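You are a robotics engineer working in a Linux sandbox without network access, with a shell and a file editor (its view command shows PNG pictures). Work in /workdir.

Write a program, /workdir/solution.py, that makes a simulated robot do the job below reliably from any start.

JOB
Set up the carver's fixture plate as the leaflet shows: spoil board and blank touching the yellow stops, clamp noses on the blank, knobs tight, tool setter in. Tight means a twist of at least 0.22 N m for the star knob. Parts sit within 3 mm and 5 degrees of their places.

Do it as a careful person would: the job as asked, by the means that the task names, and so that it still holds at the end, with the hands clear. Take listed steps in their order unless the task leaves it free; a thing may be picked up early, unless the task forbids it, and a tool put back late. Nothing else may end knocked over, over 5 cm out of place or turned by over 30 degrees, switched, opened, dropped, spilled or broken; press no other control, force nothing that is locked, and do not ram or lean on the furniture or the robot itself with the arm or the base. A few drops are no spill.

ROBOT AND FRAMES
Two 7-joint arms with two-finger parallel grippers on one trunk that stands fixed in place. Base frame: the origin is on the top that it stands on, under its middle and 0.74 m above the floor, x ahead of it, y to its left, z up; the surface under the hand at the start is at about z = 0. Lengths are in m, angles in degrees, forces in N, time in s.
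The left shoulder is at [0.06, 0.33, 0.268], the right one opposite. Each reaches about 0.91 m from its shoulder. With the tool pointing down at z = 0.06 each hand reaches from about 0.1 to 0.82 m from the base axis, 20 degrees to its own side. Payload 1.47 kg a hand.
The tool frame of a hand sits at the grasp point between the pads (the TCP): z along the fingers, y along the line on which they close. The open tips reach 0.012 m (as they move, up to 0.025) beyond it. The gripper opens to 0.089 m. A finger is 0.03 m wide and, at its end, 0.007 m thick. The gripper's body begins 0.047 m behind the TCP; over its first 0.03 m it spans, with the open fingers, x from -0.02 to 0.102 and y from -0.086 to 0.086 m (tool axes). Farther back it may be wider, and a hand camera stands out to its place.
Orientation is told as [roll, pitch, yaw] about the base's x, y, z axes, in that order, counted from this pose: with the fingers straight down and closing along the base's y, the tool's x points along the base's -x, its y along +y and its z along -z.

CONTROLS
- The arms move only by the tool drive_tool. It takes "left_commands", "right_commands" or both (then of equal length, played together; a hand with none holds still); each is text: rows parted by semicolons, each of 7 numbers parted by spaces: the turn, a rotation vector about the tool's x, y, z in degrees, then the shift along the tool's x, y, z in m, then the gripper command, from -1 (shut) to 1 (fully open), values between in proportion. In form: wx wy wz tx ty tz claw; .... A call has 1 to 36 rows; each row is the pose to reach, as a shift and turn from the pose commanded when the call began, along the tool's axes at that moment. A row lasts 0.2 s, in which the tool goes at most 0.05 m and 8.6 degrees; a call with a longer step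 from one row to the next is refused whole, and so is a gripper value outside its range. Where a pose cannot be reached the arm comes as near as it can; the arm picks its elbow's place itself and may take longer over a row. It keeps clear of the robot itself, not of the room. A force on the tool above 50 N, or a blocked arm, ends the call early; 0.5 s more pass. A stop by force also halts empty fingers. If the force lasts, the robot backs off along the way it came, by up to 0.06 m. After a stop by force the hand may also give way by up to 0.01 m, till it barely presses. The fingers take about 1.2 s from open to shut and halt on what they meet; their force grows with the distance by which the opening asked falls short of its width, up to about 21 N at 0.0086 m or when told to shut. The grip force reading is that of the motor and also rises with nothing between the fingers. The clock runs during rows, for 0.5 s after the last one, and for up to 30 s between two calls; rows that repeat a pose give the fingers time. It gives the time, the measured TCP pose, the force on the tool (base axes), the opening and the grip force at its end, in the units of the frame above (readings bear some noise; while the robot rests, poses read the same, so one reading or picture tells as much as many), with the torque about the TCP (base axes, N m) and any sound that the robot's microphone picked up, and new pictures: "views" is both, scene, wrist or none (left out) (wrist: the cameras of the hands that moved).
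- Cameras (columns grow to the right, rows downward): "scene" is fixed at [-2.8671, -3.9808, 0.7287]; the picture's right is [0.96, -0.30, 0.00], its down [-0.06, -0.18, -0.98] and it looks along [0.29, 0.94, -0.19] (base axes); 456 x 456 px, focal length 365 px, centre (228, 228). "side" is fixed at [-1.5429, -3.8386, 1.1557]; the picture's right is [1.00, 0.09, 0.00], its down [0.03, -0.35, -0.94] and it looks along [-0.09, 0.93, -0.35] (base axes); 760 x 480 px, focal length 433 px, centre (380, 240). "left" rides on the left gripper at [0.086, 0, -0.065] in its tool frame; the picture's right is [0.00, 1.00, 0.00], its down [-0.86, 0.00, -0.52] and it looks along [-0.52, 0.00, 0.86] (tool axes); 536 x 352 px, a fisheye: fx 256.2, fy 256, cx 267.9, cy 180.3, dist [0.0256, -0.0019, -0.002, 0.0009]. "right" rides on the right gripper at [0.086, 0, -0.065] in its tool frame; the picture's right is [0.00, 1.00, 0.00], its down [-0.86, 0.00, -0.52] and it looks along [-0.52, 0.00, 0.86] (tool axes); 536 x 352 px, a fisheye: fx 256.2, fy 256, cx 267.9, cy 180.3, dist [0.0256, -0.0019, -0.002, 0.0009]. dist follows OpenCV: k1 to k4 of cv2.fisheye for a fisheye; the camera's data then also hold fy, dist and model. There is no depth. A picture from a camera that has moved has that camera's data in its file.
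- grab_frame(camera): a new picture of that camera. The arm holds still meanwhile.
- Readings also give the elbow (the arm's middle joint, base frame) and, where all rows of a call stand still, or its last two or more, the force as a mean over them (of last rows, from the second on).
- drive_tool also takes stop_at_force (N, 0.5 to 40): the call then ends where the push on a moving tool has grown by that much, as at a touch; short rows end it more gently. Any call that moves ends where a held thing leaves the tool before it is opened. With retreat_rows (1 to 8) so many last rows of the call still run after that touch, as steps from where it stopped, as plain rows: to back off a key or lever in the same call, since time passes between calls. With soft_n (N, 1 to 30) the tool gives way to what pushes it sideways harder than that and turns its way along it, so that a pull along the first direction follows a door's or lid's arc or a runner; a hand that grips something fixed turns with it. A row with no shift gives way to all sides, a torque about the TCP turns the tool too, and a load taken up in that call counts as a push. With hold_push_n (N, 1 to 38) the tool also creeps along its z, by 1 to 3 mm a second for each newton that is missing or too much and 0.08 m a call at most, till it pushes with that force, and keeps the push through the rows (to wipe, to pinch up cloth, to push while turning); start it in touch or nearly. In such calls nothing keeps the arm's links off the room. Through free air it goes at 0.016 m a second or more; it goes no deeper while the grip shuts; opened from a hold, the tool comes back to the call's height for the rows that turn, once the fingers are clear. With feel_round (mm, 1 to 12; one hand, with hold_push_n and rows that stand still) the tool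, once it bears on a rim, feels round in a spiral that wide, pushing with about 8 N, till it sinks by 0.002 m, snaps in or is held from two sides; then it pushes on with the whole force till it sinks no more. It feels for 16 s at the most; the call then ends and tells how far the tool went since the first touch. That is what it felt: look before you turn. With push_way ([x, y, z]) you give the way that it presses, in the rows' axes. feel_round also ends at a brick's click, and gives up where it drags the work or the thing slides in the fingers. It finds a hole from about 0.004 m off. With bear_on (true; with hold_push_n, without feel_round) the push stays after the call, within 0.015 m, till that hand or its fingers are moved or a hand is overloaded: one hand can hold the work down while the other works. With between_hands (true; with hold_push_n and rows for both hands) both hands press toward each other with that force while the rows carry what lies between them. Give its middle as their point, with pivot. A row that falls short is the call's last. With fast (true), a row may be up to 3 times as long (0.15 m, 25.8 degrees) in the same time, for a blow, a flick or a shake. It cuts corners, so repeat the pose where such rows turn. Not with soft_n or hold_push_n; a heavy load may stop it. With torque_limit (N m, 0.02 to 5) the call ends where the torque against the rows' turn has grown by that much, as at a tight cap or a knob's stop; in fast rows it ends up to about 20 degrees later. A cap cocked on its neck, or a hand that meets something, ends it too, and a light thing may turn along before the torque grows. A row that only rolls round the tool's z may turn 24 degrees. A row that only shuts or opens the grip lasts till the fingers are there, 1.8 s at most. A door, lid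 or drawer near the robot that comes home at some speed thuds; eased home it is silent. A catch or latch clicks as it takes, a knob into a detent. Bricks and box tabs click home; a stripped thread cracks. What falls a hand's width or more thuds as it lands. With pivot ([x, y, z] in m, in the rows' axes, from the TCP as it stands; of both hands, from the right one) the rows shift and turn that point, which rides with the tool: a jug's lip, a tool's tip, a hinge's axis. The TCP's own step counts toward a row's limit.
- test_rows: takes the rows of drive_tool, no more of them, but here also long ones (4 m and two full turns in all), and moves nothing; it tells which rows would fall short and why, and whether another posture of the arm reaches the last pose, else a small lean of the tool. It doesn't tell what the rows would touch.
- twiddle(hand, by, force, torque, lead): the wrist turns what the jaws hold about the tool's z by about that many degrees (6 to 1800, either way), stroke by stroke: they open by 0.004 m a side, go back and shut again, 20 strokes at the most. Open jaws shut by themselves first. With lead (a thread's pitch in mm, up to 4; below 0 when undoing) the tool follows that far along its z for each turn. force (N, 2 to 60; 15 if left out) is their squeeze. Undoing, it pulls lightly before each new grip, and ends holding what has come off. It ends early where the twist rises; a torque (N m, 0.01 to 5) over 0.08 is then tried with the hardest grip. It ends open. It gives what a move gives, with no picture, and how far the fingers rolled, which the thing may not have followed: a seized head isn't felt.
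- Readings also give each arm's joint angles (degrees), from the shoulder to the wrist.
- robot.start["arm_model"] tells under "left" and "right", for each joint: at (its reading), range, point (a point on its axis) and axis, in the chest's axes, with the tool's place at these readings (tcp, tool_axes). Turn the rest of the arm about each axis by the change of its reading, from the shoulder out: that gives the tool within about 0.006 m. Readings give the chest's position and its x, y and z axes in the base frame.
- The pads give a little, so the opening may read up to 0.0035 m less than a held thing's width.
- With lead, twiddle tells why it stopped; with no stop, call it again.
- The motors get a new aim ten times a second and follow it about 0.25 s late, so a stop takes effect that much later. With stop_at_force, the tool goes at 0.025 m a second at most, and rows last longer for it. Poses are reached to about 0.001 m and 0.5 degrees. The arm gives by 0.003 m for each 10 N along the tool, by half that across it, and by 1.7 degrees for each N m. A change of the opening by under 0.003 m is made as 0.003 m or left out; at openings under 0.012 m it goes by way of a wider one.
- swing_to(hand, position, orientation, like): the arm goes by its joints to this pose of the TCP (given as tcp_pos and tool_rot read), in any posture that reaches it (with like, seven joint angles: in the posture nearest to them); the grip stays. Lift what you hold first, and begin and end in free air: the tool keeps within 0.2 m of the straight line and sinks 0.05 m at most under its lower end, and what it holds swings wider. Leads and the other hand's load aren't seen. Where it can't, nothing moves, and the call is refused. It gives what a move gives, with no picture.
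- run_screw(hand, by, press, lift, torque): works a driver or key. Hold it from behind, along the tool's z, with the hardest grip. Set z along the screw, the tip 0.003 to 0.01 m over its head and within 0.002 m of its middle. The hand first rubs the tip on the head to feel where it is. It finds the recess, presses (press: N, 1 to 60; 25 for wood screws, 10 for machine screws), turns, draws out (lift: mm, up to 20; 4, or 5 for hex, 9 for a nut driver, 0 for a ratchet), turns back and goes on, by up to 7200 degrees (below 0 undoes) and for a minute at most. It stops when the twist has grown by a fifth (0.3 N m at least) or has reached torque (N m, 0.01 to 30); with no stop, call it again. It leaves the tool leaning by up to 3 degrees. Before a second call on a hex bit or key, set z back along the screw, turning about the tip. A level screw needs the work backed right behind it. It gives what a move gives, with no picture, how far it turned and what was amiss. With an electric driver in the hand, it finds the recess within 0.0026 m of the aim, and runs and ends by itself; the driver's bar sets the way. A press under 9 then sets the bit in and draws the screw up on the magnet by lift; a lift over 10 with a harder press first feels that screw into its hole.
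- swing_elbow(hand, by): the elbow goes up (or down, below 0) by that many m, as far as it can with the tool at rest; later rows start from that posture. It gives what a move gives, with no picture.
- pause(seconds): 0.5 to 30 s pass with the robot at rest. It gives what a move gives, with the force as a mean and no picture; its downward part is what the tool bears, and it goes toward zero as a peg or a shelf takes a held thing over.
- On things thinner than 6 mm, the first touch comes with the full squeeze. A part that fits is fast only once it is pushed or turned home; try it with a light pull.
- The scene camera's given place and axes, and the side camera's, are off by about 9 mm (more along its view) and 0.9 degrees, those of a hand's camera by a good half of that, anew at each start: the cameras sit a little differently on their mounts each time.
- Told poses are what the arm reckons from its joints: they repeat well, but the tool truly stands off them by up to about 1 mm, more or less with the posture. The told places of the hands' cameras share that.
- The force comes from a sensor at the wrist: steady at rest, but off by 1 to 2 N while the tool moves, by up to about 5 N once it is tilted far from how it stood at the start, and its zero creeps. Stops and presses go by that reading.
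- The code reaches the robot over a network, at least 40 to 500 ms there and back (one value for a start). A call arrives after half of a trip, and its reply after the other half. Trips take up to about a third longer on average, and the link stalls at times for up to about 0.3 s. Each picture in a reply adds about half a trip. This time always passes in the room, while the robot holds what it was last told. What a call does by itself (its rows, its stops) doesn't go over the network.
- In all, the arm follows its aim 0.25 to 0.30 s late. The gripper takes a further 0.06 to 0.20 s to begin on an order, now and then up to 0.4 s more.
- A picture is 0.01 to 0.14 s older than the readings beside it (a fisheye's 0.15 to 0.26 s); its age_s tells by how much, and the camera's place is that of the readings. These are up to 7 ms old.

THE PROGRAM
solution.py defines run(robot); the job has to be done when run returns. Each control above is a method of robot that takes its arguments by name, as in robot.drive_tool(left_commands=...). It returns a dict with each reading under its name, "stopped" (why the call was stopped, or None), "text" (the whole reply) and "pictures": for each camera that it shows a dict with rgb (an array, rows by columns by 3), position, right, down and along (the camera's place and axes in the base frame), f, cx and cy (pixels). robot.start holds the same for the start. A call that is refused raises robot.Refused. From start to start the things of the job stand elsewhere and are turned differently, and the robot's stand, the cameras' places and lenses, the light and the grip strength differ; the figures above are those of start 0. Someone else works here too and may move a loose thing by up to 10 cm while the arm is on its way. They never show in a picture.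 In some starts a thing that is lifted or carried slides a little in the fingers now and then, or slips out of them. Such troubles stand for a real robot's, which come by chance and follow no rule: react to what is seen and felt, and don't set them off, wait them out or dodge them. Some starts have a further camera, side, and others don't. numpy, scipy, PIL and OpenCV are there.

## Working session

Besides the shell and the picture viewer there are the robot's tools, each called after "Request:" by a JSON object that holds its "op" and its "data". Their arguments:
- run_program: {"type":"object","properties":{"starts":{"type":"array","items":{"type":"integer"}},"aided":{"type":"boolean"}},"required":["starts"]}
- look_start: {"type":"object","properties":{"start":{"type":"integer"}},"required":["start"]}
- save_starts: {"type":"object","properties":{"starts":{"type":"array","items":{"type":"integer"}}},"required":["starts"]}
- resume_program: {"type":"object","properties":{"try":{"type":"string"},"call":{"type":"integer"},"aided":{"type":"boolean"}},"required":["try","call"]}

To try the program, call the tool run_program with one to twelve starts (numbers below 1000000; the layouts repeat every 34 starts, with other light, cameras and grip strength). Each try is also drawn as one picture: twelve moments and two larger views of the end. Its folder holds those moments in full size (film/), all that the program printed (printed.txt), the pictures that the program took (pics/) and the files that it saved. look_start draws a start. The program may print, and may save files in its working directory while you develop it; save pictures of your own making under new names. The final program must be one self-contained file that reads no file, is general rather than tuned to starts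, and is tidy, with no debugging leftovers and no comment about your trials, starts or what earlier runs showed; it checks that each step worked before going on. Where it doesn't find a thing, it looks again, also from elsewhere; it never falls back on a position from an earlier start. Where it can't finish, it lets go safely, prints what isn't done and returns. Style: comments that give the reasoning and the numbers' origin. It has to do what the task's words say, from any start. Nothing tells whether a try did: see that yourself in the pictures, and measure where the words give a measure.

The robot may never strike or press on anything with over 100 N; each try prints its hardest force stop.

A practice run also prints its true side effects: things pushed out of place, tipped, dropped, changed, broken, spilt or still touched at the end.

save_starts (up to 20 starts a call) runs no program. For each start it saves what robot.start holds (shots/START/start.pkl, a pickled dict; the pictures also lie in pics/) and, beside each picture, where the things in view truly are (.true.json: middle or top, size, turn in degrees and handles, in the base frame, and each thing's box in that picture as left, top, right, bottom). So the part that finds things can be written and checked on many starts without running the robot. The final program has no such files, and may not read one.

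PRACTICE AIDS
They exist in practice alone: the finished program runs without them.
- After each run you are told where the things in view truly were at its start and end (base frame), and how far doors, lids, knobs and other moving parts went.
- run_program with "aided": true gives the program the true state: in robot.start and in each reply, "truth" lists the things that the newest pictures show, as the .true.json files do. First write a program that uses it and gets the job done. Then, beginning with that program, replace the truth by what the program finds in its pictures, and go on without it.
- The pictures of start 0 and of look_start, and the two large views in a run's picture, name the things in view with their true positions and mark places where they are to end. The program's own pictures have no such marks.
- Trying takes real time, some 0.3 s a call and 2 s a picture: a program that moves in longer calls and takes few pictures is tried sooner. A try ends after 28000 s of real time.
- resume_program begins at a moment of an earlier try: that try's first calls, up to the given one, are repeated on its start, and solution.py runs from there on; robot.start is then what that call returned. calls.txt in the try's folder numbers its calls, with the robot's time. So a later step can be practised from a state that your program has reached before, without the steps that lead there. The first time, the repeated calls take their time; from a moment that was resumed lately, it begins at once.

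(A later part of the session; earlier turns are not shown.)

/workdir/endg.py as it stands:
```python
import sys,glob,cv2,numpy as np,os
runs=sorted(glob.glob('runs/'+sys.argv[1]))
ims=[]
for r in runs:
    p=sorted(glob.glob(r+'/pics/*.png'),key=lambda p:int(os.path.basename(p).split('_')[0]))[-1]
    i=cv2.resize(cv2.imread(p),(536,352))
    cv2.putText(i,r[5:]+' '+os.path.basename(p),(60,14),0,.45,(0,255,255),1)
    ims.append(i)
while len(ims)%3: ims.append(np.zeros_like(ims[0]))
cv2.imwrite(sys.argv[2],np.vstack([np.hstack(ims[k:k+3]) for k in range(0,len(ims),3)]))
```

Request:
{"op": "run_program", "data": {"starts": [725,726,727,728,729,730,731,732,733]}}

```text
start 725: the program ran to its end; ended at 1235 s after 410 calls; force stops 0; side effects: none; picture: runs/066_start725/film.png
truly, at the start (base frame, m): yellow stop middle [0.097, 0.196, 0.018], turned 4.0 degrees; red heel post middle [0.49, 0.448, 0.021], turned -110.0 degrees; blue strap clamp middle [0.426, -0.042, 0.005], turned 180.0 degrees; yellow stop middle [0.475, 0.366, 0.018], turned -75.0 degrees; red heel post middle [0.396, 0.554, 0.021], turned 140.0 degrees; blue strap clamp middle [0.383, -0.258, 0.005], turned -26.0 degrees; yellow stop middle [0.11, 0.24, 0.018], turned -83.0 degrees; red heel post middle [0.444, 0.12, 0.021], turned 23.0 degrees; blue strap clamp middle [0.127, -0.06, 0.005], turned -73.0 degrees; spoil board middle [0.072, 0.476, 0.005], turned -18.0 degrees; thick carving blank middle [0.308, 0.435, 0.009], turned -93.0 degrees; green tool setter middle [0.315, -0.238, 0.016], turned 168.0 degrees; star knob middle [0.175, -0.186, 0.012], turned 24.0 degrees; star knob middle [0.252, -0.076, 0.012], turned -27.0 degrees; star knob middle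 [0.429, -0.142, 0.012], turned 48.0 degrees; drilled post block middle [0.403, 0.423, 0.01], turned -90.0 degrees
truly, at the end (base frame, m): yellow stop middle [0.32, 0.098, 0.023], turned 19.0 degrees; red heel post middle [0.371, 0.148, 0.026], turned -122.0 degrees; blue strap clamp middle [0.343, 0.148, 0.051], turned 90.0 degrees; red heel post middle [0.195, 0.196, 0.026], turned 111.0 degrees; blue strap clamp middle [0.224, 0.1, 0.051], turned -90.0 degrees; yellow stop middle [0.32, 0.198, 0.023], turned 5.0 degrees; red heel post middle [0.195, 0.1, 0.026], turned 8.0 degrees; blue strap clamp middle [0.224, 0.195, 0.051], turned -90.0 degrees; spoil board middle [0.284, 0.149, 0.023], turned 90.0 degrees; thick carving blank middle [0.284, 0.148, 0.037], turned 90.0 degrees; green tool setter middle [0.353, 0.04, 0.026], turned 150.0 degrees; star knob middle [0.233, 0.1, 0.067], turned 147.0 degrees; star knob middle [0.333, 0.148, 0.067], turned 91.0 degrees; star knob middle [0.233, 0.196, 0.067], turned 115.0 degrees
The fixture is set up.

start 726: the program ran to its end; ended at 1315 s after 469 calls; force stops 0; side effects: none; picture: runs/066_start726/film.png
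truly, at the start (base frame, m): yellow stop middle [0.331, 0.477, 0.018], turned -31.0 degrees; red heel post middle [0.198, 0.308, 0.021], turned -177.0 degrees; blue strap clamp middle [0.043, -0.103, 0.005], turned -97.0 degrees; yellow stop middle [0.514, 0.318, 0.018], turned -162.0 degrees; red heel post middle [0.165, 0.379, 0.011], turned -63.0 degrees; blue strap clamp middle [0.431, -0.047, 0.005], turned -27.0 degrees; yellow stop middle [0.157, 0.096, 0.018], turned -163.0 degrees; red heel post middle [0.424, 0.181, 0.021], turned 20.0 degrees; blue strap clamp middle [0.351, -0.265, 0.005], turned 153.0 degrees; spoil board middle [0.062, 0.168, 0.005], turned -121.0 degrees; thick carving blank middle [0.289, 0.329, 0.009], turned -91.0 degrees; green tool setter middle [0.35, -0.169, 0.016], turned -152.0 degrees; star knob middle [0.221, -0.311, 0.012], turned 58.0 degrees; star knob middle [0.225, -0.16, 0.012], turned -20.0 degrees; star knob middle [0.095, -0.202, 0.012], turned -105.0 degrees; drilled post block middle [0.403, 0.323, 0.01], turned -90.0 degrees
truly, at the end (base frame, m): yellow stop middle [0.283, 0.147, 0.023], turned -37.0 degrees; red heel post middle [0.195, 0.096, 0.026], turned -166.0 degrees; blue strap clamp middle [0.343, 0.048, 0.051], turned 90.0 degrees; yellow stop middle [0.32, -0.002, 0.023], turned 158.0 degrees; blue strap clamp middle [0.224, 0.095, 0.051], turned -90.0 degrees; yellow stop middle [0.32, 0.099, 0.023], turned 101.0 degrees; red heel post middle [0.371, 0.049, 0.026], turned -71.0 degrees; blue strap clamp middle [0.225, -0.001, 0.051], turned -90.0 degrees; spoil board middle [0.284, 0.049, 0.023], turned -90.0 degrees; thick carving blank middle [0.284, 0.049, 0.037], turned -90.0 degrees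; green tool setter middle [0.353, -0.06, 0.026], turned -121.0 degrees; star knob middle [0.233, 0.096, 0.067], turned -123.0 degrees; star knob middle [0.333, 0.048, 0.067], turned 165.0 degrees; star knob middle [0.233, 0.0, 0.067], turned 24.0 degrees
yellow stop: it is no longer where it was.
The fixture is set up.

start 727: the program ran to its end; ended at 1355 s after 435 calls; force stops 0; side effects: none; picture: runs/066_start727/film.png
truly, at the start (base frame, m): yellow stop middle [0.479, -0.017, 0.018], turned -153.0 degrees; red heel post middle [0.518, 0.209, 0.021], turned 13.0 degrees; blue strap clamp middle [0.166, -0.091, 0.005], turned 157.0 degrees; yellow stop middle [0.154, 0.096, 0.018], turned -10.0 degrees; red heel post middle [0.272, 0.214, 0.021], turned -159.0 degrees; blue strap clamp middle [0.162, -0.248, 0.005], turned -144.0 degrees; yellow stop middle [0.224, 0.082, 0.018], turned 43.0 degrees; red heel post middle [0.501, 0.311, 0.021], turned -29.0 degrees; blue strap clamp middle [0.32, -0.386, 0.005], turned -36.0 degrees; spoil board middle [0.115, 0.179, 0.005], turned 0.0 degrees; thick carving blank middle [0.349, 0.219, 0.009], turned -91.0 degrees; green tool setter middle [0.312, -0.472, 0.016], turned -73.0 degrees; star knob middle [0.415, -0.58, 0.012], turned 175.0 degrees; star knob middle [0.233, -0.514, 0.012], turned 151.0 degrees; star knob middle [0.509, -0.46, 0.012], turned -130.0 degrees; leaflet middle [0.609, -0.157, 0.133], turned -91.0 degrees
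truly, at the end (base frame, m): yellow stop middle [0.37, -0.152, 0.023], turned 179.0 degrees; red heel post middle [0.421, -0.102, 0.026], turned -8.0 degrees; blue strap clamp middle [0.393, -0.102, 0.051], turned 90.0 degrees; yellow stop middle [0.37, -0.052, 0.023], turned -11.0 degrees; red heel post middle [0.245, -0.15, 0.026], turned 132.0 degrees; blue strap clamp middle [0.274, -0.149, 0.051], turned -90.0 degrees; yellow stop middle [0.333, -0.003, 0.023], turned 30.0 degrees; red heel post middle [0.245, -0.054, 0.026], turned -178.0 degrees; blue strap clamp middle [0.274, -0.053, 0.051], turned -91.0 degrees; spoil board middle [0.334, -0.101, 0.023], turned -90.0 degrees; thick carving blank middle [0.334, -0.102, 0.037], turned -90.0 degrees; green tool setter middle [0.403, -0.21, 0.026], turned 76.0 degrees; star knob middle [0.283, -0.054, 0.067], turned 45.0 degrees; star knob middle [0.283, -0.15, 0.067], turned -112.0 degrees; star knob middle [0.383, -0.102, 0.067], turned -177.0 degrees
The fixture is set up.

start 728: the program ran to its end; ended at 1432 s after 437 calls; force stops 0; side effects: none; picture: runs/066_start728/film.png
truly, at the start (base frame, m): yellow stop middle [0.444, 0.397, 0.018], turned 16.0 degrees; red heel post middle [0.31, 0.394, 0.021], turned 93.0 degrees; blue strap clamp middle [0.39, -0.226, 0.005], turned -64.0 degrees; yellow stop middle [0.499, 0.115, 0.018], turned 66.0 degrees; red heel post middle [0.539, 0.301, 0.021], turned -21.0 degrees; blue strap clamp middle [0.478, -0.281, 0.005], turned 165.0 degrees; yellow stop middle [0.539, 0.253, 0.018], turned -32.0 degrees; red heel post middle [0.481, 0.052, 0.011], turned 89.0 degrees; blue strap clamp middle [0.244, -0.259, 0.005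], turned -163.0 degrees; spoil board middle [0.181, 0.253, 0.005], turned -98.0 degrees; thick carving blank middle [0.357, 0.27, 0.009], turned -88.0 degrees; green tool setter middle [0.407, -0.453, 0.016], turned 178.0 degrees; star knob middle [0.271, -0.5, 0.012], turned -14.0 degrees; star knob middle [0.185, -0.132, 0.012], turned -61.0 degrees; star knob middle [0.491, -0.044, 0.012], turned -146.0 degrees; leaflet middle [0.633, -0.051, 0.133], turned -90.0 degrees
truly, at the end (base frame, m): yellow stop middle [0.333, 0.097, 0.023], turned -19.0 degrees; red heel post middle [0.421, -0.002, 0.026], turned 22.0 degrees; blue strap clamp middle [0.393, -0.002, 0.051], turned 90.0 degrees; yellow stop middle [0.37, 0.048, 0.023], turned 34.0 degrees; blue strap clamp middle [0.275, -0.049, 0.051], turned -90.0 degrees; yellow stop middle [0.37, -0.052, 0.023], turned -80.0 degrees; red heel post middle [0.245, -0.049, 0.026], turned 133.0 degrees; blue strap clamp middle [0.274, 0.046, 0.051], turned -90.0 degrees; spoil board middle [0.334, -0.002, 0.023], turned -90.0 degrees; thick carving blank middle [0.334, -0.001, 0.037], turned -90.0 degrees; green tool setter middle [0.403, -0.11, 0.026], turned -140.0 degrees; star knob middle [0.283, -0.05, 0.067], turned -154.0 degrees; star knob middle [0.383, -0.002, 0.067], turned 16.0 degrees; star knob middle [0.283, 0.046, 0.067], turned -31.0 degrees
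spoil board: the fingers met something beside it.
The fixture is set up.

start 729: the program ran to its end; ended at 1348 s after 382 calls; force stops 0; side effects: none; picture: runs/066_start729/film.png
truly, at the start (base frame, m): yellow stop middle [0.489, 0.345, 0.018], turned -159.0 degrees; red heel post middle [0.184, 0.293, 0.021], turned -64.0 degrees; blue strap clamp middle [0.101, 0.078, 0.005], turned -134.0 degrees; yellow stop middle [0.466, 0.598, 0.018], turned -122.0 degrees; red heel post middle [0.476, 0.191, 0.021], turned 7.0 degrees; blue strap clamp middle [0.42, -0.233, 0.005], turned -68.0 degrees; yellow stop middle [0.142, 0.231, 0.018], turned -133.0 degrees; red heel post middle [0.572, 0.425, 0.021], turned 35.0 degrees; blue strap clamp middle [0.206, -0.138, 0.005], turned -67.0 degrees; spoil board middle [0.153, 0.529, 0.005], turned 129.0 degrees; thick carving blank middle [0.322, 0.521, 0.009], turned -87.0 degrees; green tool setter middle [0.339, -0.24, 0.016], turned 62.0 degrees; star knob middle [0.285, -0.032, 0.012], turned -23.0 degrees; star knob middle [0.392, -0.308, 0.012], turned -158.0 degrees; star knob middle [0.351, -0.118, 0.012], turned -52.0 degrees; leaflet middle [0.62, 0.103, 0.133], turned -93.0 degrees
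truly, at the end (base frame, m): yellow stop middle [0.37, 0.248, 0.023], turned 147.0 degrees; red heel post middle [0.245, 0.246, 0.026], turned -55.0 degrees; blue strap clamp middle [0.393, 0.197, 0.051], turned 90.0 degrees; yellow stop middle [0.333, 0.297, 0.023], turned 172.0 degrees; blue strap clamp middle [0.274, 0.15, 0.051], turned -90.0 degrees; yellow stop middle [0.37, 0.148, 0.023], turned -124.0 degrees; red heel post middle [0.421, 0.198, 0.026], turned 19.0 degrees; blue strap clamp middle [0.274, 0.247, 0.051], turned -90.0 degrees; spoil board middle [0.334, 0.199, 0.023], turned 90.0 degrees; thick carving blank middle [0.334, 0.197, 0.037], turned 90.0 degrees; green tool setter middle [0.403, 0.089, 0.026], turned 154.0 degrees; star knob middle [0.383, 0.198, 0.067], turned 136.0 degrees; star knob middle [0.283, 0.246, 0.067], turned -169.0 degrees; star knob middle [0.283, 0.15, 0.067], turned 101.0 degrees
The fixture is set up.

start 730: the program ran to its end; ended at 1372 s after 435 calls; force stops 0; side effects: none; picture: runs/066_start730/film.png
truly, at the start (base frame, m): yellow stop middle [0.154, 0.052, 0.018], turned 21.0 degrees; red heel post middle [0.222, 0.154, 0.021], turned 1.0 degrees; blue strap clamp middle [0.331, -0.365, 0.005], turned -38.0 degrees; yellow stop middle [0.576, 0.262, 0.018], turned -117.0 degrees; red heel post middle [0.275, 0.291, 0.021], turned -72.0 degrees; blue strap clamp middle [0.539, -0.506, 0.005], turned -31.0 degrees; yellow stop middle [0.49, 0.296, 0.018], turned 54.0 degrees; red heel post middle [0.329, 0.078, 0.011], turned -180.0 degrees; blue strap clamp middle [0.447, -0.296, 0.005], turned 9.0 degrees; spoil board middle [0.158, 0.168, 0.005], turned -93.0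 degrees; thick carving blank middle [0.351, 0.232, 0.009], turned -88.0 degrees; green tool setter middle [0.187, -0.338, 0.016], turned -106.0 degrees; star knob middle [0.467, -0.124, 0.012], turned 64.0 degrees; star knob middle [0.342, -0.469, 0.012], turned 118.0 degrees; star knob middle [0.385, -0.553, 0.012], turned 39.0 degrees; leaflet middle [0.619, -0.165, 0.133], turned -93.0 degrees
truly, at the end (base frame, m): yellow stop middle [0.37, -0.152, 0.023], turned -46.0 degrees; red heel post middle [0.245, -0.054, 0.026], turned 22.0 degrees; blue strap clamp middle [0.392, -0.102, 0.051], turned 89.0 degrees; yellow stop middle [0.333, -0.003, 0.023], turned 125.0 degrees; red heel post middle [0.421, -0.102, 0.026], turned -72.0 degrees; blue strap clamp middle [0.275, -0.15, 0.051], turned -91.0 degrees; yellow stop middle [0.37, -0.052, 0.023], turned -11.0 degrees; blue strap clamp middle [0.275, -0.054, 0.051], turned -91.0 degrees; spoil board middle [0.334, -0.102, 0.023], turned -90.0 degrees; thick carving blank middle [0.334, -0.103, 0.037], turned -90.0 degrees; green tool setter middle [0.403, -0.211, 0.026], turned -133.0 degrees; star knob middle [0.283, -0.15, 0.067], turned 176.0 degrees; star knob middle [0.283, -0.054, 0.067], turned -45.0 degrees; star knob middle [0.383, -0.102, 0.067], turned 18.0 degrees
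spoil board: the hand met something on its way down.
The fixture is set up.

start 731: the program ran to its end; ended at 1276 s after 431 calls; force stops 0; side effects: none; picture: runs/066_start731/film.png
truly, at the start (base frame, m): yellow stop middle [0.595, 0.12, 0.018], turned -84.0 degrees; red heel post middle [0.073, 0.182, 0.021], turned -52.0 degrees; blue strap clamp middle [0.228, -0.293, 0.005], turned -104.0 degrees; yellow stop middle [0.193, -0.002, 0.018], turned 154.0 degrees; red heel post middle [0.487, -0.115, 0.021], turned 0.0 degrees; blue strap clamp middle [0.296, -0.561, 0.005], turned -144.0 degrees; yellow stop middle [0.484, 0.055, 0.018], turned -138.0 degrees; red heel post middle [0.432, 0.063, 0.021], turned 55.0 degrees; blue strap clamp middle [0.075, -0.478, 0.005], turned 14.0 degrees; spoil board middle [0.258, 0.173, 0.005], turned -89.0 degrees; thick carving blank middle [0.335, 0.182, 0.009], turned -93.0 degrees; green tool setter middle [0.194, -0.589, 0.016], turned 101.0 degrees; star knob middle [0.489, -0.01, 0.012], turned 171.0 degrees; star knob middle [0.16, -0.084, 0.012], turned -71.0 degrees; star knob middle [0.308, -0.311, 0.012], turned -63.0 degrees; drilled post block middle [0.453, 0.173, 0.01], turned -90.0 degrees
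truly, at the end (base frame, m): yellow stop middle [0.37, -0.052, 0.023], turned 124.0 degrees; red heel post middle [0.245, -0.054, 0.026], turned 15.0 degrees; blue strap clamp middle [0.393, -0.102, 0.051], turned 90.0 degrees; yellow stop middle [0.37, -0.152, 0.023], turned 146.0 degrees; red heel post middle [0.245, -0.15, 0.026], turned -13.0 degrees; blue strap clamp middle [0.274, -0.054, 0.051], turned -90.0 degrees; yellow stop middle [0.333, -0.003, 0.023], turned -106.0 degrees; blue strap clamp middle [0.275, -0.15, 0.051], turned -90.0 degrees; spoil board middle [0.334, -0.101, 0.023], turned -90.0 degrees; thick carving blank middle [0.334, -0.102, 0.037], turned -90.0 degrees; green tool setter middle [0.404, -0.21, 0.026], turned -94.0 degrees; star knob middle [0.283, -0.15, 0.067], turned -108.0 degrees; star knob middle [0.383, -0.102, 0.067], turned 63.0 degrees; star knob middle [0.283, -0.054, 0.067], turned 135.0 degrees
spoil board: it did not come up with the hand.
The fixture is set up.

start 732: the program ran to its end; ended at 1425 s after 479 calls; force stops 0; side effects: none; picture: runs/066_start732/film.png
truly, at the start (base frame, m): yellow stop middle [0.399, 0.113, 0.018], turned -29.0 degrees; red heel post middle [0.354, 0.422, 0.021], turned -142.0 degrees; blue strap clamp middle [0.18, -0.454, 0.005], turned -48.0 degrees; yellow stop middle [0.189, 0.298, 0.018], turned 7.0 degrees; red heel post middle [0.539, 0.311, 0.011], turned 82.0 degrees; blue strap clamp middle [0.499, -0.433, 0.005], turned -108.0 degrees; yellow stop middle [0.095, -0.028, 0.018], turned -160.0 degrees; red heel post middle [0.451, -0.016, 0.021], turned -111.0 degrees; blue strap clamp middle [0.425, -0.158, 0.005], turned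 -149.0 degrees; spoil board middle [0.209, 0.23, 0.005], turned -104.0 degrees; thick carving blank middle [0.32, 0.255, 0.009], turned -90.0 degrees; green tool setter middle [0.195, -0.251, 0.016], turned 87.0 degrees; star knob middle [0.305, -0.344, 0.012], turned -90.0 degrees; star knob middle [0.092, -0.436, 0.012], turned 27.0 degrees; star knob middle [0.407, -0.317, 0.012], turned 144.0 degrees; leaflet middle [0.582, -0.084, 0.133], turned -91.0 degrees
truly, at the end (base frame, m): yellow stop middle [0.283, 0.047, 0.023], turned 26.0 degrees; red heel post middle [0.371, -0.052, 0.026], turned 101.0 degrees; blue strap clamp middle [0.225, -0.099, 0.051], turned -90.0 degrees; yellow stop middle [0.32, -0.002, 0.023], turned 39.0 degrees; blue strap clamp middle [0.224, -0.004, 0.051], turned -90.0 degrees; yellow stop middle [0.32, -0.102, 0.023], turned -132.0 degrees; red heel post middle [0.195, -0.004, 0.026], turned -102.0 degrees; blue strap clamp middle [0.341, -0.052, 0.051], turned 90.0 degrees; spoil board middle [0.284, -0.051, 0.023], turned 90.0 degrees; thick carving blank middle [0.284, -0.051, 0.037], turned -90.0 degrees; green tool setter middle [0.353, -0.16, 0.026], turned 79.0 degrees; star knob middle [0.233, -0.004, 0.067], turned -11.0 degrees; star knob middle [0.233, -0.1, 0.067], turned -129.0 degrees; star knob middle [0.333, -0.052, 0.067], turned -132.0 degrees
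The fixture is set up.

start 733: the program ran to its end; ended at 1488 s after 478 calls; force stops 0; side effects: none; picture: runs/066_start733/film.png
truly, at the start (base frame, m): yellow stop middle [0.595, 0.344, 0.018], turned -89.0 degrees; red heel post middle [0.535, 0.44, 0.021], turned 7.0 degrees; blue strap clamp middle [0.398, -0.139, 0.005], turned 63.0 degrees; yellow stop middle [0.472, 0.471, 0.018], turned -144.0 degrees; red heel post middle [0.439, 0.139, 0.021], turned -64.0 degrees; blue strap clamp middle [0.254, -0.303, 0.005], turned 89.0 degrees; yellow stop middle [0.416, 0.245, 0.018], turned -106.0 degrees; red heel post middle [0.154, 0.317, 0.021], turned 163.0 degrees; blue strap clamp middle [0.091, -0.074, 0.005], turned -138.0 degrees; spoil board middle [0.282, 0.548, 0.005], turned 25.0 degrees; thick carving blank middle [0.274, 0.369, 0.009], turned -94.0 degrees; green tool setter middle [0.287, -0.101, 0.016], turned -155.0 degrees; star knob middle [0.166, -0.139, 0.012], turned -2.0 degrees; star knob middle [0.131, -0.23, 0.012], turned 97.0 degrees; star knob middle [0.126, 0.007, 0.012], turned 2.0 degrees; drilled post block middle [0.403, 0.373, 0.01], turned -90.0 degrees
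truly, at the end (base frame, m): yellow stop middle [0.283, 0.197, 0.023], turned 177.0 degrees; red heel post middle [0.371, 0.098, 0.026], turned -33.0 degrees; blue strap clamp middle [0.341, 0.098, 0.051], turned 90.0 degrees; yellow stop middle [0.32, 0.148, 0.023], turned 118.0 degrees; red heel post middle [0.195, 0.146, 0.026], turned 60.0 degrees; blue strap clamp middle [0.223, 0.05, 0.051], turned -90.0 degrees; yellow stop middle [0.32, 0.048, 0.023], turned -56.0 degrees; red heel post middle [0.195, 0.05, 0.026], turned -111.0 degrees; blue strap clamp middle [0.224, 0.146, 0.051], turned -90.0 degrees; spoil board middle [0.284, 0.099, 0.023], turned -90.0 degrees; thick carving blank middle [0.284, 0.099, 0.037], turned -90.0 degrees; green tool setter middle [0.353, -0.01, 0.026], turned 171.0 degrees; star knob middle [0.333, 0.098, 0.067], turned 166.0 degrees; star knob middle [0.233, 0.05, 0.067], turned 25.0 degrees; star knob middle [0.233, 0.146, 0.067], turned -122.0 degrees
The fixture is set up.
```

```bash
cd /workdir; cat src/dev.py; ls -d runs/0[45]* | tr '\n' ' '; for f in $(ls runs/05[0-5]*/dev.txt runs/04[5-9]*/dev.txt 2>/dev/null | tail -12); do echo $f; grep -E "against|  stops|push" $f | cut -c1-150 | tail -5; done
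```

```text
# ======================================================================= DEV ONLY
import pickle, time, traceback, zlib
_real_run = run
LOG = []
OUT = []
import builtins
_print = builtins.print
def print(*a): OUT.append(' '.join(map(str, a)) + '\n')
def _slim(r):
    r = dict(r)
    r['pictures'] = {k: {**v, 'rgb': cv2.imencode('.png', np.asarray(v['rgb']))[1].tobytes()} for k, v in (r.get('pictures') or {}).items() if k in ('left', 'right')}
    return r
class Spy:
    def __init__(s, robot):
        s.r = robot; s.start = robot.start; s.Refused = robot.Refused
        LOG.append(('start', {}, _slim(robot.start)))
    def __getattr__(s, name):
        def f(**kw):
            try: r = getattr(s.r, name)(**kw)
            except s.Refused as e:
                LOG.append((name, kw, str(e))); print(f'[{len(LOG)-1}] REFUSED', name, e); raise
            LOG.append((name, kw, _slim(r)))
            for k in r:
                if 'leant' in k or 'sound' in k or 'heard' in k: print(f'[{len(LOG)-1}] !!!', k, r[k] if 'leant' not in k else '')
            if name == 'swing_to':
                d = np.abs(np.array(r[kw['hand'] + '_joint angles']) - kw['like']).max()
                if d > 25: print(f'[{len(LOG)-1}] swing off by {d:.1f} deg')
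            return r
        return f
def run(robot):
    t0 = time.process_time()
    try: _real_run(Spy(robot))
    except Exception as e: print('ENOUGH' if type(e).__name__ == 'Enough' else traceback.format_exc()[-1500:])
    pickle.dump(LOG, open('log.pkl', 'wb'))
    print(f'calls {len(LOG)} cpu {time.process_time()-t0:.0f}')
    open('dev.txt', 'w').write(''.join(OUT))
    _print(''.join(l for l in OUT if not l.startswith('[') or '!!!' in l or 'REFUSED' in l)[-1500:])
def dev(*a):
    print(f'[{len(LOG)-1}]', *[np.round(x, 4 if np.abs(x).max() < 0.7 and np.ndim(x) == 0 else 2 if np.abs(x).max() > 0.7 else 3) if isinstance(x, (float, np.ndarray)) else x for x in a])

_survey = Bench.survey
def _snap(b, *a):
    _survey(b, *a)
    if not a:
        pickle.dump(dict(plate=b.plate, room=vars(b.room), arms=[(x.mount, x.plate) for x in b.arms], parts=[(p.shape.name, p.T, p.misfit) for p in b.parts]), open('bench.pkl', 'wb'))
        dev('surveyed; missing', {s.name: b.missing(s) for s in SHAPES if b.missing(s)})
Bench.survey = _snap
def TRUE(part):
    for _, _, r in LOG[::-1]:
        if isinstance(r, dict) and r.get('truth'):
            c = [t for t in r['truth'] if part.shape.name.split()[-1] in t['name'] and norm(part.middle - t['centre']) < 0.05]
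            if c:
                t = min(c, key=lambda t: norm(part.middle - t['centre']))
                return f"TRUE err {np.round((part.middle - t['centre']) * 1000, 1)} lean {part.lean:.0f}/{t.get('tilt')}"
    return ''
runs/040_start304 runs/040_start305 runs/040_start306 runs/040_start307 runs/041_start400 runs/041_start401 runs/041_start402 runs/041_start403 runs/041_start404 runs/041_start405 runs/041_start406 runs/041_start407 runs/042_start408 runs/042_start409 runs/042_start410 runs/042_start411 runs/042_start412 runs/042_start413 runs/042_start414 runs/042_start415 runs/043_start10 runs/043_start2 runs/043_start3 runs/043_start301 runs/043_start306 runs/043_start33 runs/044_start411 runs/045_start2 runs/045_start3 runs/045_start301 runs/045_start306 runs/046_start526 runs/046_start527 runs/046_start528 runs/046_start529 runs/046_start530 runs/046_start531 runs/046_start532 runs/046_start533 runs/047_start534 runs/047_start535 runs/047_start536 runs/047_start537 runs/047_start538 runs/047_start539 runs/047_start540 runs/047_start541 runs/048_start542 runs/048_start543 runs/048_start544 runs/048_start545 runs/048_start546 runs/048_start547 runs/048_start548 runs/048_start549 runs/049_start550 runs/049_start551 runs/049_start552 runs/049_start553 runs/049_start554 runs/049_start555 runs/049_start556 runs/049_start557 runs/050_start558 runs/050_start559 runs/050_start560 runs/050_start561 runs/050_start562 runs/050_start563 runs/050_start564 runs/050_start565 runs/051_start600 runs/051_start601 runs/051_start602 runs/051_start603 runs/051_start604 runs/051_start605 runs/051_start606 runs/051_start607 runs/052_start608 runs/052_start609 runs/052_start610 runs/052_start611 runs/052_start612 runs/052_start613 runs/053_start614 runs/053_start615 runs/053_start616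 runs/053_start617 runs/053_start618 runs/053_start619 runs/054_start620 runs/054_start621 runs/054_start622 runs/054_start623 runs/054_start624 runs/054_start625 runs/055_start11 runs/055_start15 runs/055_start17 runs/055_start2 runs/055_start3 runs/055_start5 runs/056_start11 runs/056_start15 runs/056_start17 runs/056_start2 runs/056_start3 runs/056_start5 runs/057_start12 runs/057_start20 runs/057_start25 runs/057_start5 runs/057_start7 runs/057_start9 runs/058_start1 runs/058_start12 runs/058_start14 runs/058_start22 runs/058_start28 runs/058_start9 runs/059_start1 runs/049_start552/dev.txt
[152] against 0.2891 -0.0364
[178] push [0. 1. 0.] -0.3357 8.92 False
[190] push [1. 0. 0.] -0.4664 9.73 True
[193]    stops [0.229 0.136 0.554] [0.05 1.04 0.21]
[193] against 0.5545 1.04
runs/049_start553/dev.txt
[150] against -0.0473 -0.6814
[178] push [0. 1. 0.] -0.0856 9.27 False
[189] push [1. 0. 0.] -0.6807 9.26 True
[192]    stops [ 0.389 -0.092  0.412] [-1.59  1.26 -0.19]
[192] against 0.4119 1.26
runs/049_start554/dev.txt
[191] against 0.2069 -0.0286
[217] push [0. 1. 0.] 0.2559 9.33 False
[228] push [1. 0. 0.] -0.1381 9.02 True
[231]    stops [0.365 0.534 0.365] [0.17 0.15 0.81]
[231] against 0.5335 0.81
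runs/049_start555/dev.txt
[163] against 0.3886 -1.36
[188] push [0. 1. 0.] -0.0433 9.06 False
[198] push [1. 0. 0.] -0.3288 9.3 True
[201]    stops [0.001 0.461 0.434] [-1.7  -0.12 -0.43]
[201] against 0.4612 -0.1238
runs/049_start556/dev.txt
[201] against 0.84 -0.84
[227] push [0. 1. 0.] -0.0046 8.74 False
[236] push [1. 0. 0.] -0.6252 9.27 True
[243]    stops [ 0.71 -0.12 -0.33] [-0.211 -0.215  0.395]
[243] against 0.71 0.3953
runs/049_start557/dev.txt
[134] against 0.6695 -0.1321
[160] push [0. 1. 0.] 0.3171 9.72 False
[173] push [1. 0. 0.] -0.4615 9.39 True
[178]    stops [-0.038 -0.204 -0.391] [-1.37  0.77  1.03]
[178] against -0.038 1.03
runs/055_start11/dev.txt
runs/055_start15/dev.txt
runs/055_start17/dev.txt
runs/055_start2/dev.txt
runs/055_start3/dev.txt
[339] push [0. 1. 0.] -0.4074 9.46 False
[347] push [1. 0. 0.] -0.0535 8.74 False
[350]    stops [-0.148 -0.073  0.011] [-0.33 -1.39 -0.95]
[350] against 0.0111 -0.3336
runs/055_start5/dev.txt
```

```bash
cd /workdir && export OMP_NUM_THREADS=1 && python3 endg.py '066_*' v/e.png; cat lib.py | head -60; cat t48.py | head -60; cat runs/066_start730/pics/$(ls runs/066_start730/pics | grep json | sort -n | tail -1)
```

```text
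import glob,pickle,time,sys,os
SRC=os.environ.get('SRC','/workdir/src')
exec(compile('\n'.join(open(f).read() for f in sorted(glob.glob(SRC+'/[a-z]_*.py'))),'/tmp/all.py','exec'))
open('/tmp/all.py','w').write('\n'.join(open(f).read() for f in sorted(glob.glob(SRC+'/[a-z]_*.py'))))
np.set_printoptions(precision=4,suppress=True,linewidth=170)
def load(run):
    log=pickle.load(open(glob.glob(f'/workdir/runs/{run}/log.pkl')[0],'rb'))
    for _,_,r in log:
        if isinstance(r,dict):
            for p in r['pictures'].values(): p['rgb']=cv2.imdecode(np.frombuffer(p['rgb'],np.uint8),1)
    return log
class Fake:
    """kinematic stand-in: moves as told, no pictures"""
    class Refused(Exception):pass
    def __init__(s,start): s.start=start
NAMES={'yellow stop':STOP,'red heel post':POST,'blue strap clamp':CLAMP,'spoil board':SPOIL,'thick carving blank':BLANK,'green tool setter':SETTER,'star knob':KNOB,'drilled post block':BLOCK}
def bench_of(log):
    """Bench calibrated from a log's first pictures; returns it and the index after calibration"""
    b=Bench(Fake(log[0][2]));b.overviews=[a.view() for a in b.arms];b.plate=find_plate(b.overviews)
    pics=[(i,next(iter(r['pictures']))) for i,(n,kw,r) in enumerate(log) if i and isinstance(r,dict) and r['pictures']]
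    while b.plate is None:
        b.overviews.append(view_at(b,log,pics.pop(0)[0]));b.plate=find_plate(b.overviews[-1:])
    b.measure_room();b.rms=[]
    for k in range(2):
        vs=[view_at(b,log,pics.pop(0)[0]) for _ in range(4)];a=b.arm
        a.mount,a.plate,e=calibrate(vs,b.plate);b.set_plate(a.plate);b.rms.append(e)
        for v in b.overviews+vs:
            if v.side==a.side:v.set_mount(a.mount)
        b.overviews+=vs
    b.measure_room()
    return b,[i for i,_ in pics]
def view_at(b,log,i):
    r=log[i][2];a=[a for a in b.arms if a.side in r['pictures']][0]
    for x in b.arms:x.read(r)
    b.arm=a;a.picture=a.view
    if a.plate is not None:b.set_plate(a.plate)
    return b.look()
def truth_of(log,upto=None):
    T={}
    for _,_,r in log[:upto]:
        if isinstance(r,dict):
            for t in r.get('truth',[]):T[t['name'],tuple(t['centre'])]=t
    return list(T.values())
def draw(v,parts,sc=2,dim=True):
    im=v.rgb[...,::-1].copy()
    if dim: im[~v.clear]=im[~v.clear]//2
    im=cv2.resize(im,None,fx=sc,fy=sc,interpolation=cv2.INTER_CUBIC)
    for p in parts:
        _,uv,_=v.outline(p.shape,p.T)
        for u in uv[::2]:cv2.circle(im,tuple(np.round((u+.5)*sc-.5).astype(int)),0,(255,0,255),-1)
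    return np.ascontiguousarray(im[::-1,::-1])
def sheet(path,ims,cols):
    h=max(i.shape[0] for i in ims);w=max(i.shape[1] for i in ims)
    ims=[np.pad(i,((0,h-i.shape[0]),(0,w-i.shape[1]),(0,0))) for i in ims]
    while len(ims)%cols: ims.append(ims[0]*0)
    cv2.imwrite(path,np.vstack([np.hstack(ims[i:i+cols]) for i in range(0,len(ims),cols)]))
def compare(p,T):
    c=[t for t in T if NAMES.get(t['name']) is p.shape]
    if not c:return f'{p.shape.name:14s} {p.middle} no truth'
    t=min(c,key=lambda t:norm(p.middle-t['centre']))
# replay a run's calls through the present program: python3 t48.py run upto ; stops at first divergence or at call upto
from lib import *
import lib
class Stop(Exception):pass
class Replay:
    class Refused(Exception):pass
    def __init__(s,log,upto):s.log=log;s.i=0;s.start=log[0][2];s.upto=upto
    def __getattr__(s,name):
        def f(**kw):
            s.i+=1
            if s.i>=min(s.upto,len(s.log)):raise Stop(f'end at {s.i}')
            n,k,r=s.log[s.i]
            if n!=name or set(k)!=set(kw):raise Stop(f'diverged at {s.i}: {name} {list(kw)} vs {n} {list(k)}')
            if isinstance(r,str):raise s.Refused(r)
            return r
        return f
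def replay(run,upto,quiet=True):
    log=load(run);r=Replay(log,upto);j=Job(r)
    if quiet:lib.dev=lambda *a:None
    try:j.work()
    except Stop as e:print(e)
    except Trouble as e:print('gave up',e)
    return j,log
if __name__=='__main__':
    j,log=replay(sys.argv[1],int(sys.argv[2]))
    b=j.bench
    for p in b.parts:print(p.shape.name,p.middle,round(p.lean),'yaw %.0f'%np.degrees(np.arctan2(p.T[1,0],p.T[0,0])),round(p.misfit,2),'fitted'*(p.place is not None))
    for a in b.arms:print(np.degrees(a.tried).round(),[np.degrees(q).round() for q in a.shunned])
{"position": [0.5064, -0.2104, 0.1733], "right": [-0.0052, -1.0, -0.0021], "down": [-0.6948, 0.0021, 0.7192], "along": [-0.7192, 0.0051, -0.6948], "f": 256.2, "cx": 267.9, "cy": 180.3, "fy": 256.0, "dist": [0.0256, -0.0019, -0.002, 0.0009], "model": "fisheye", "age_s": 0.236}
```

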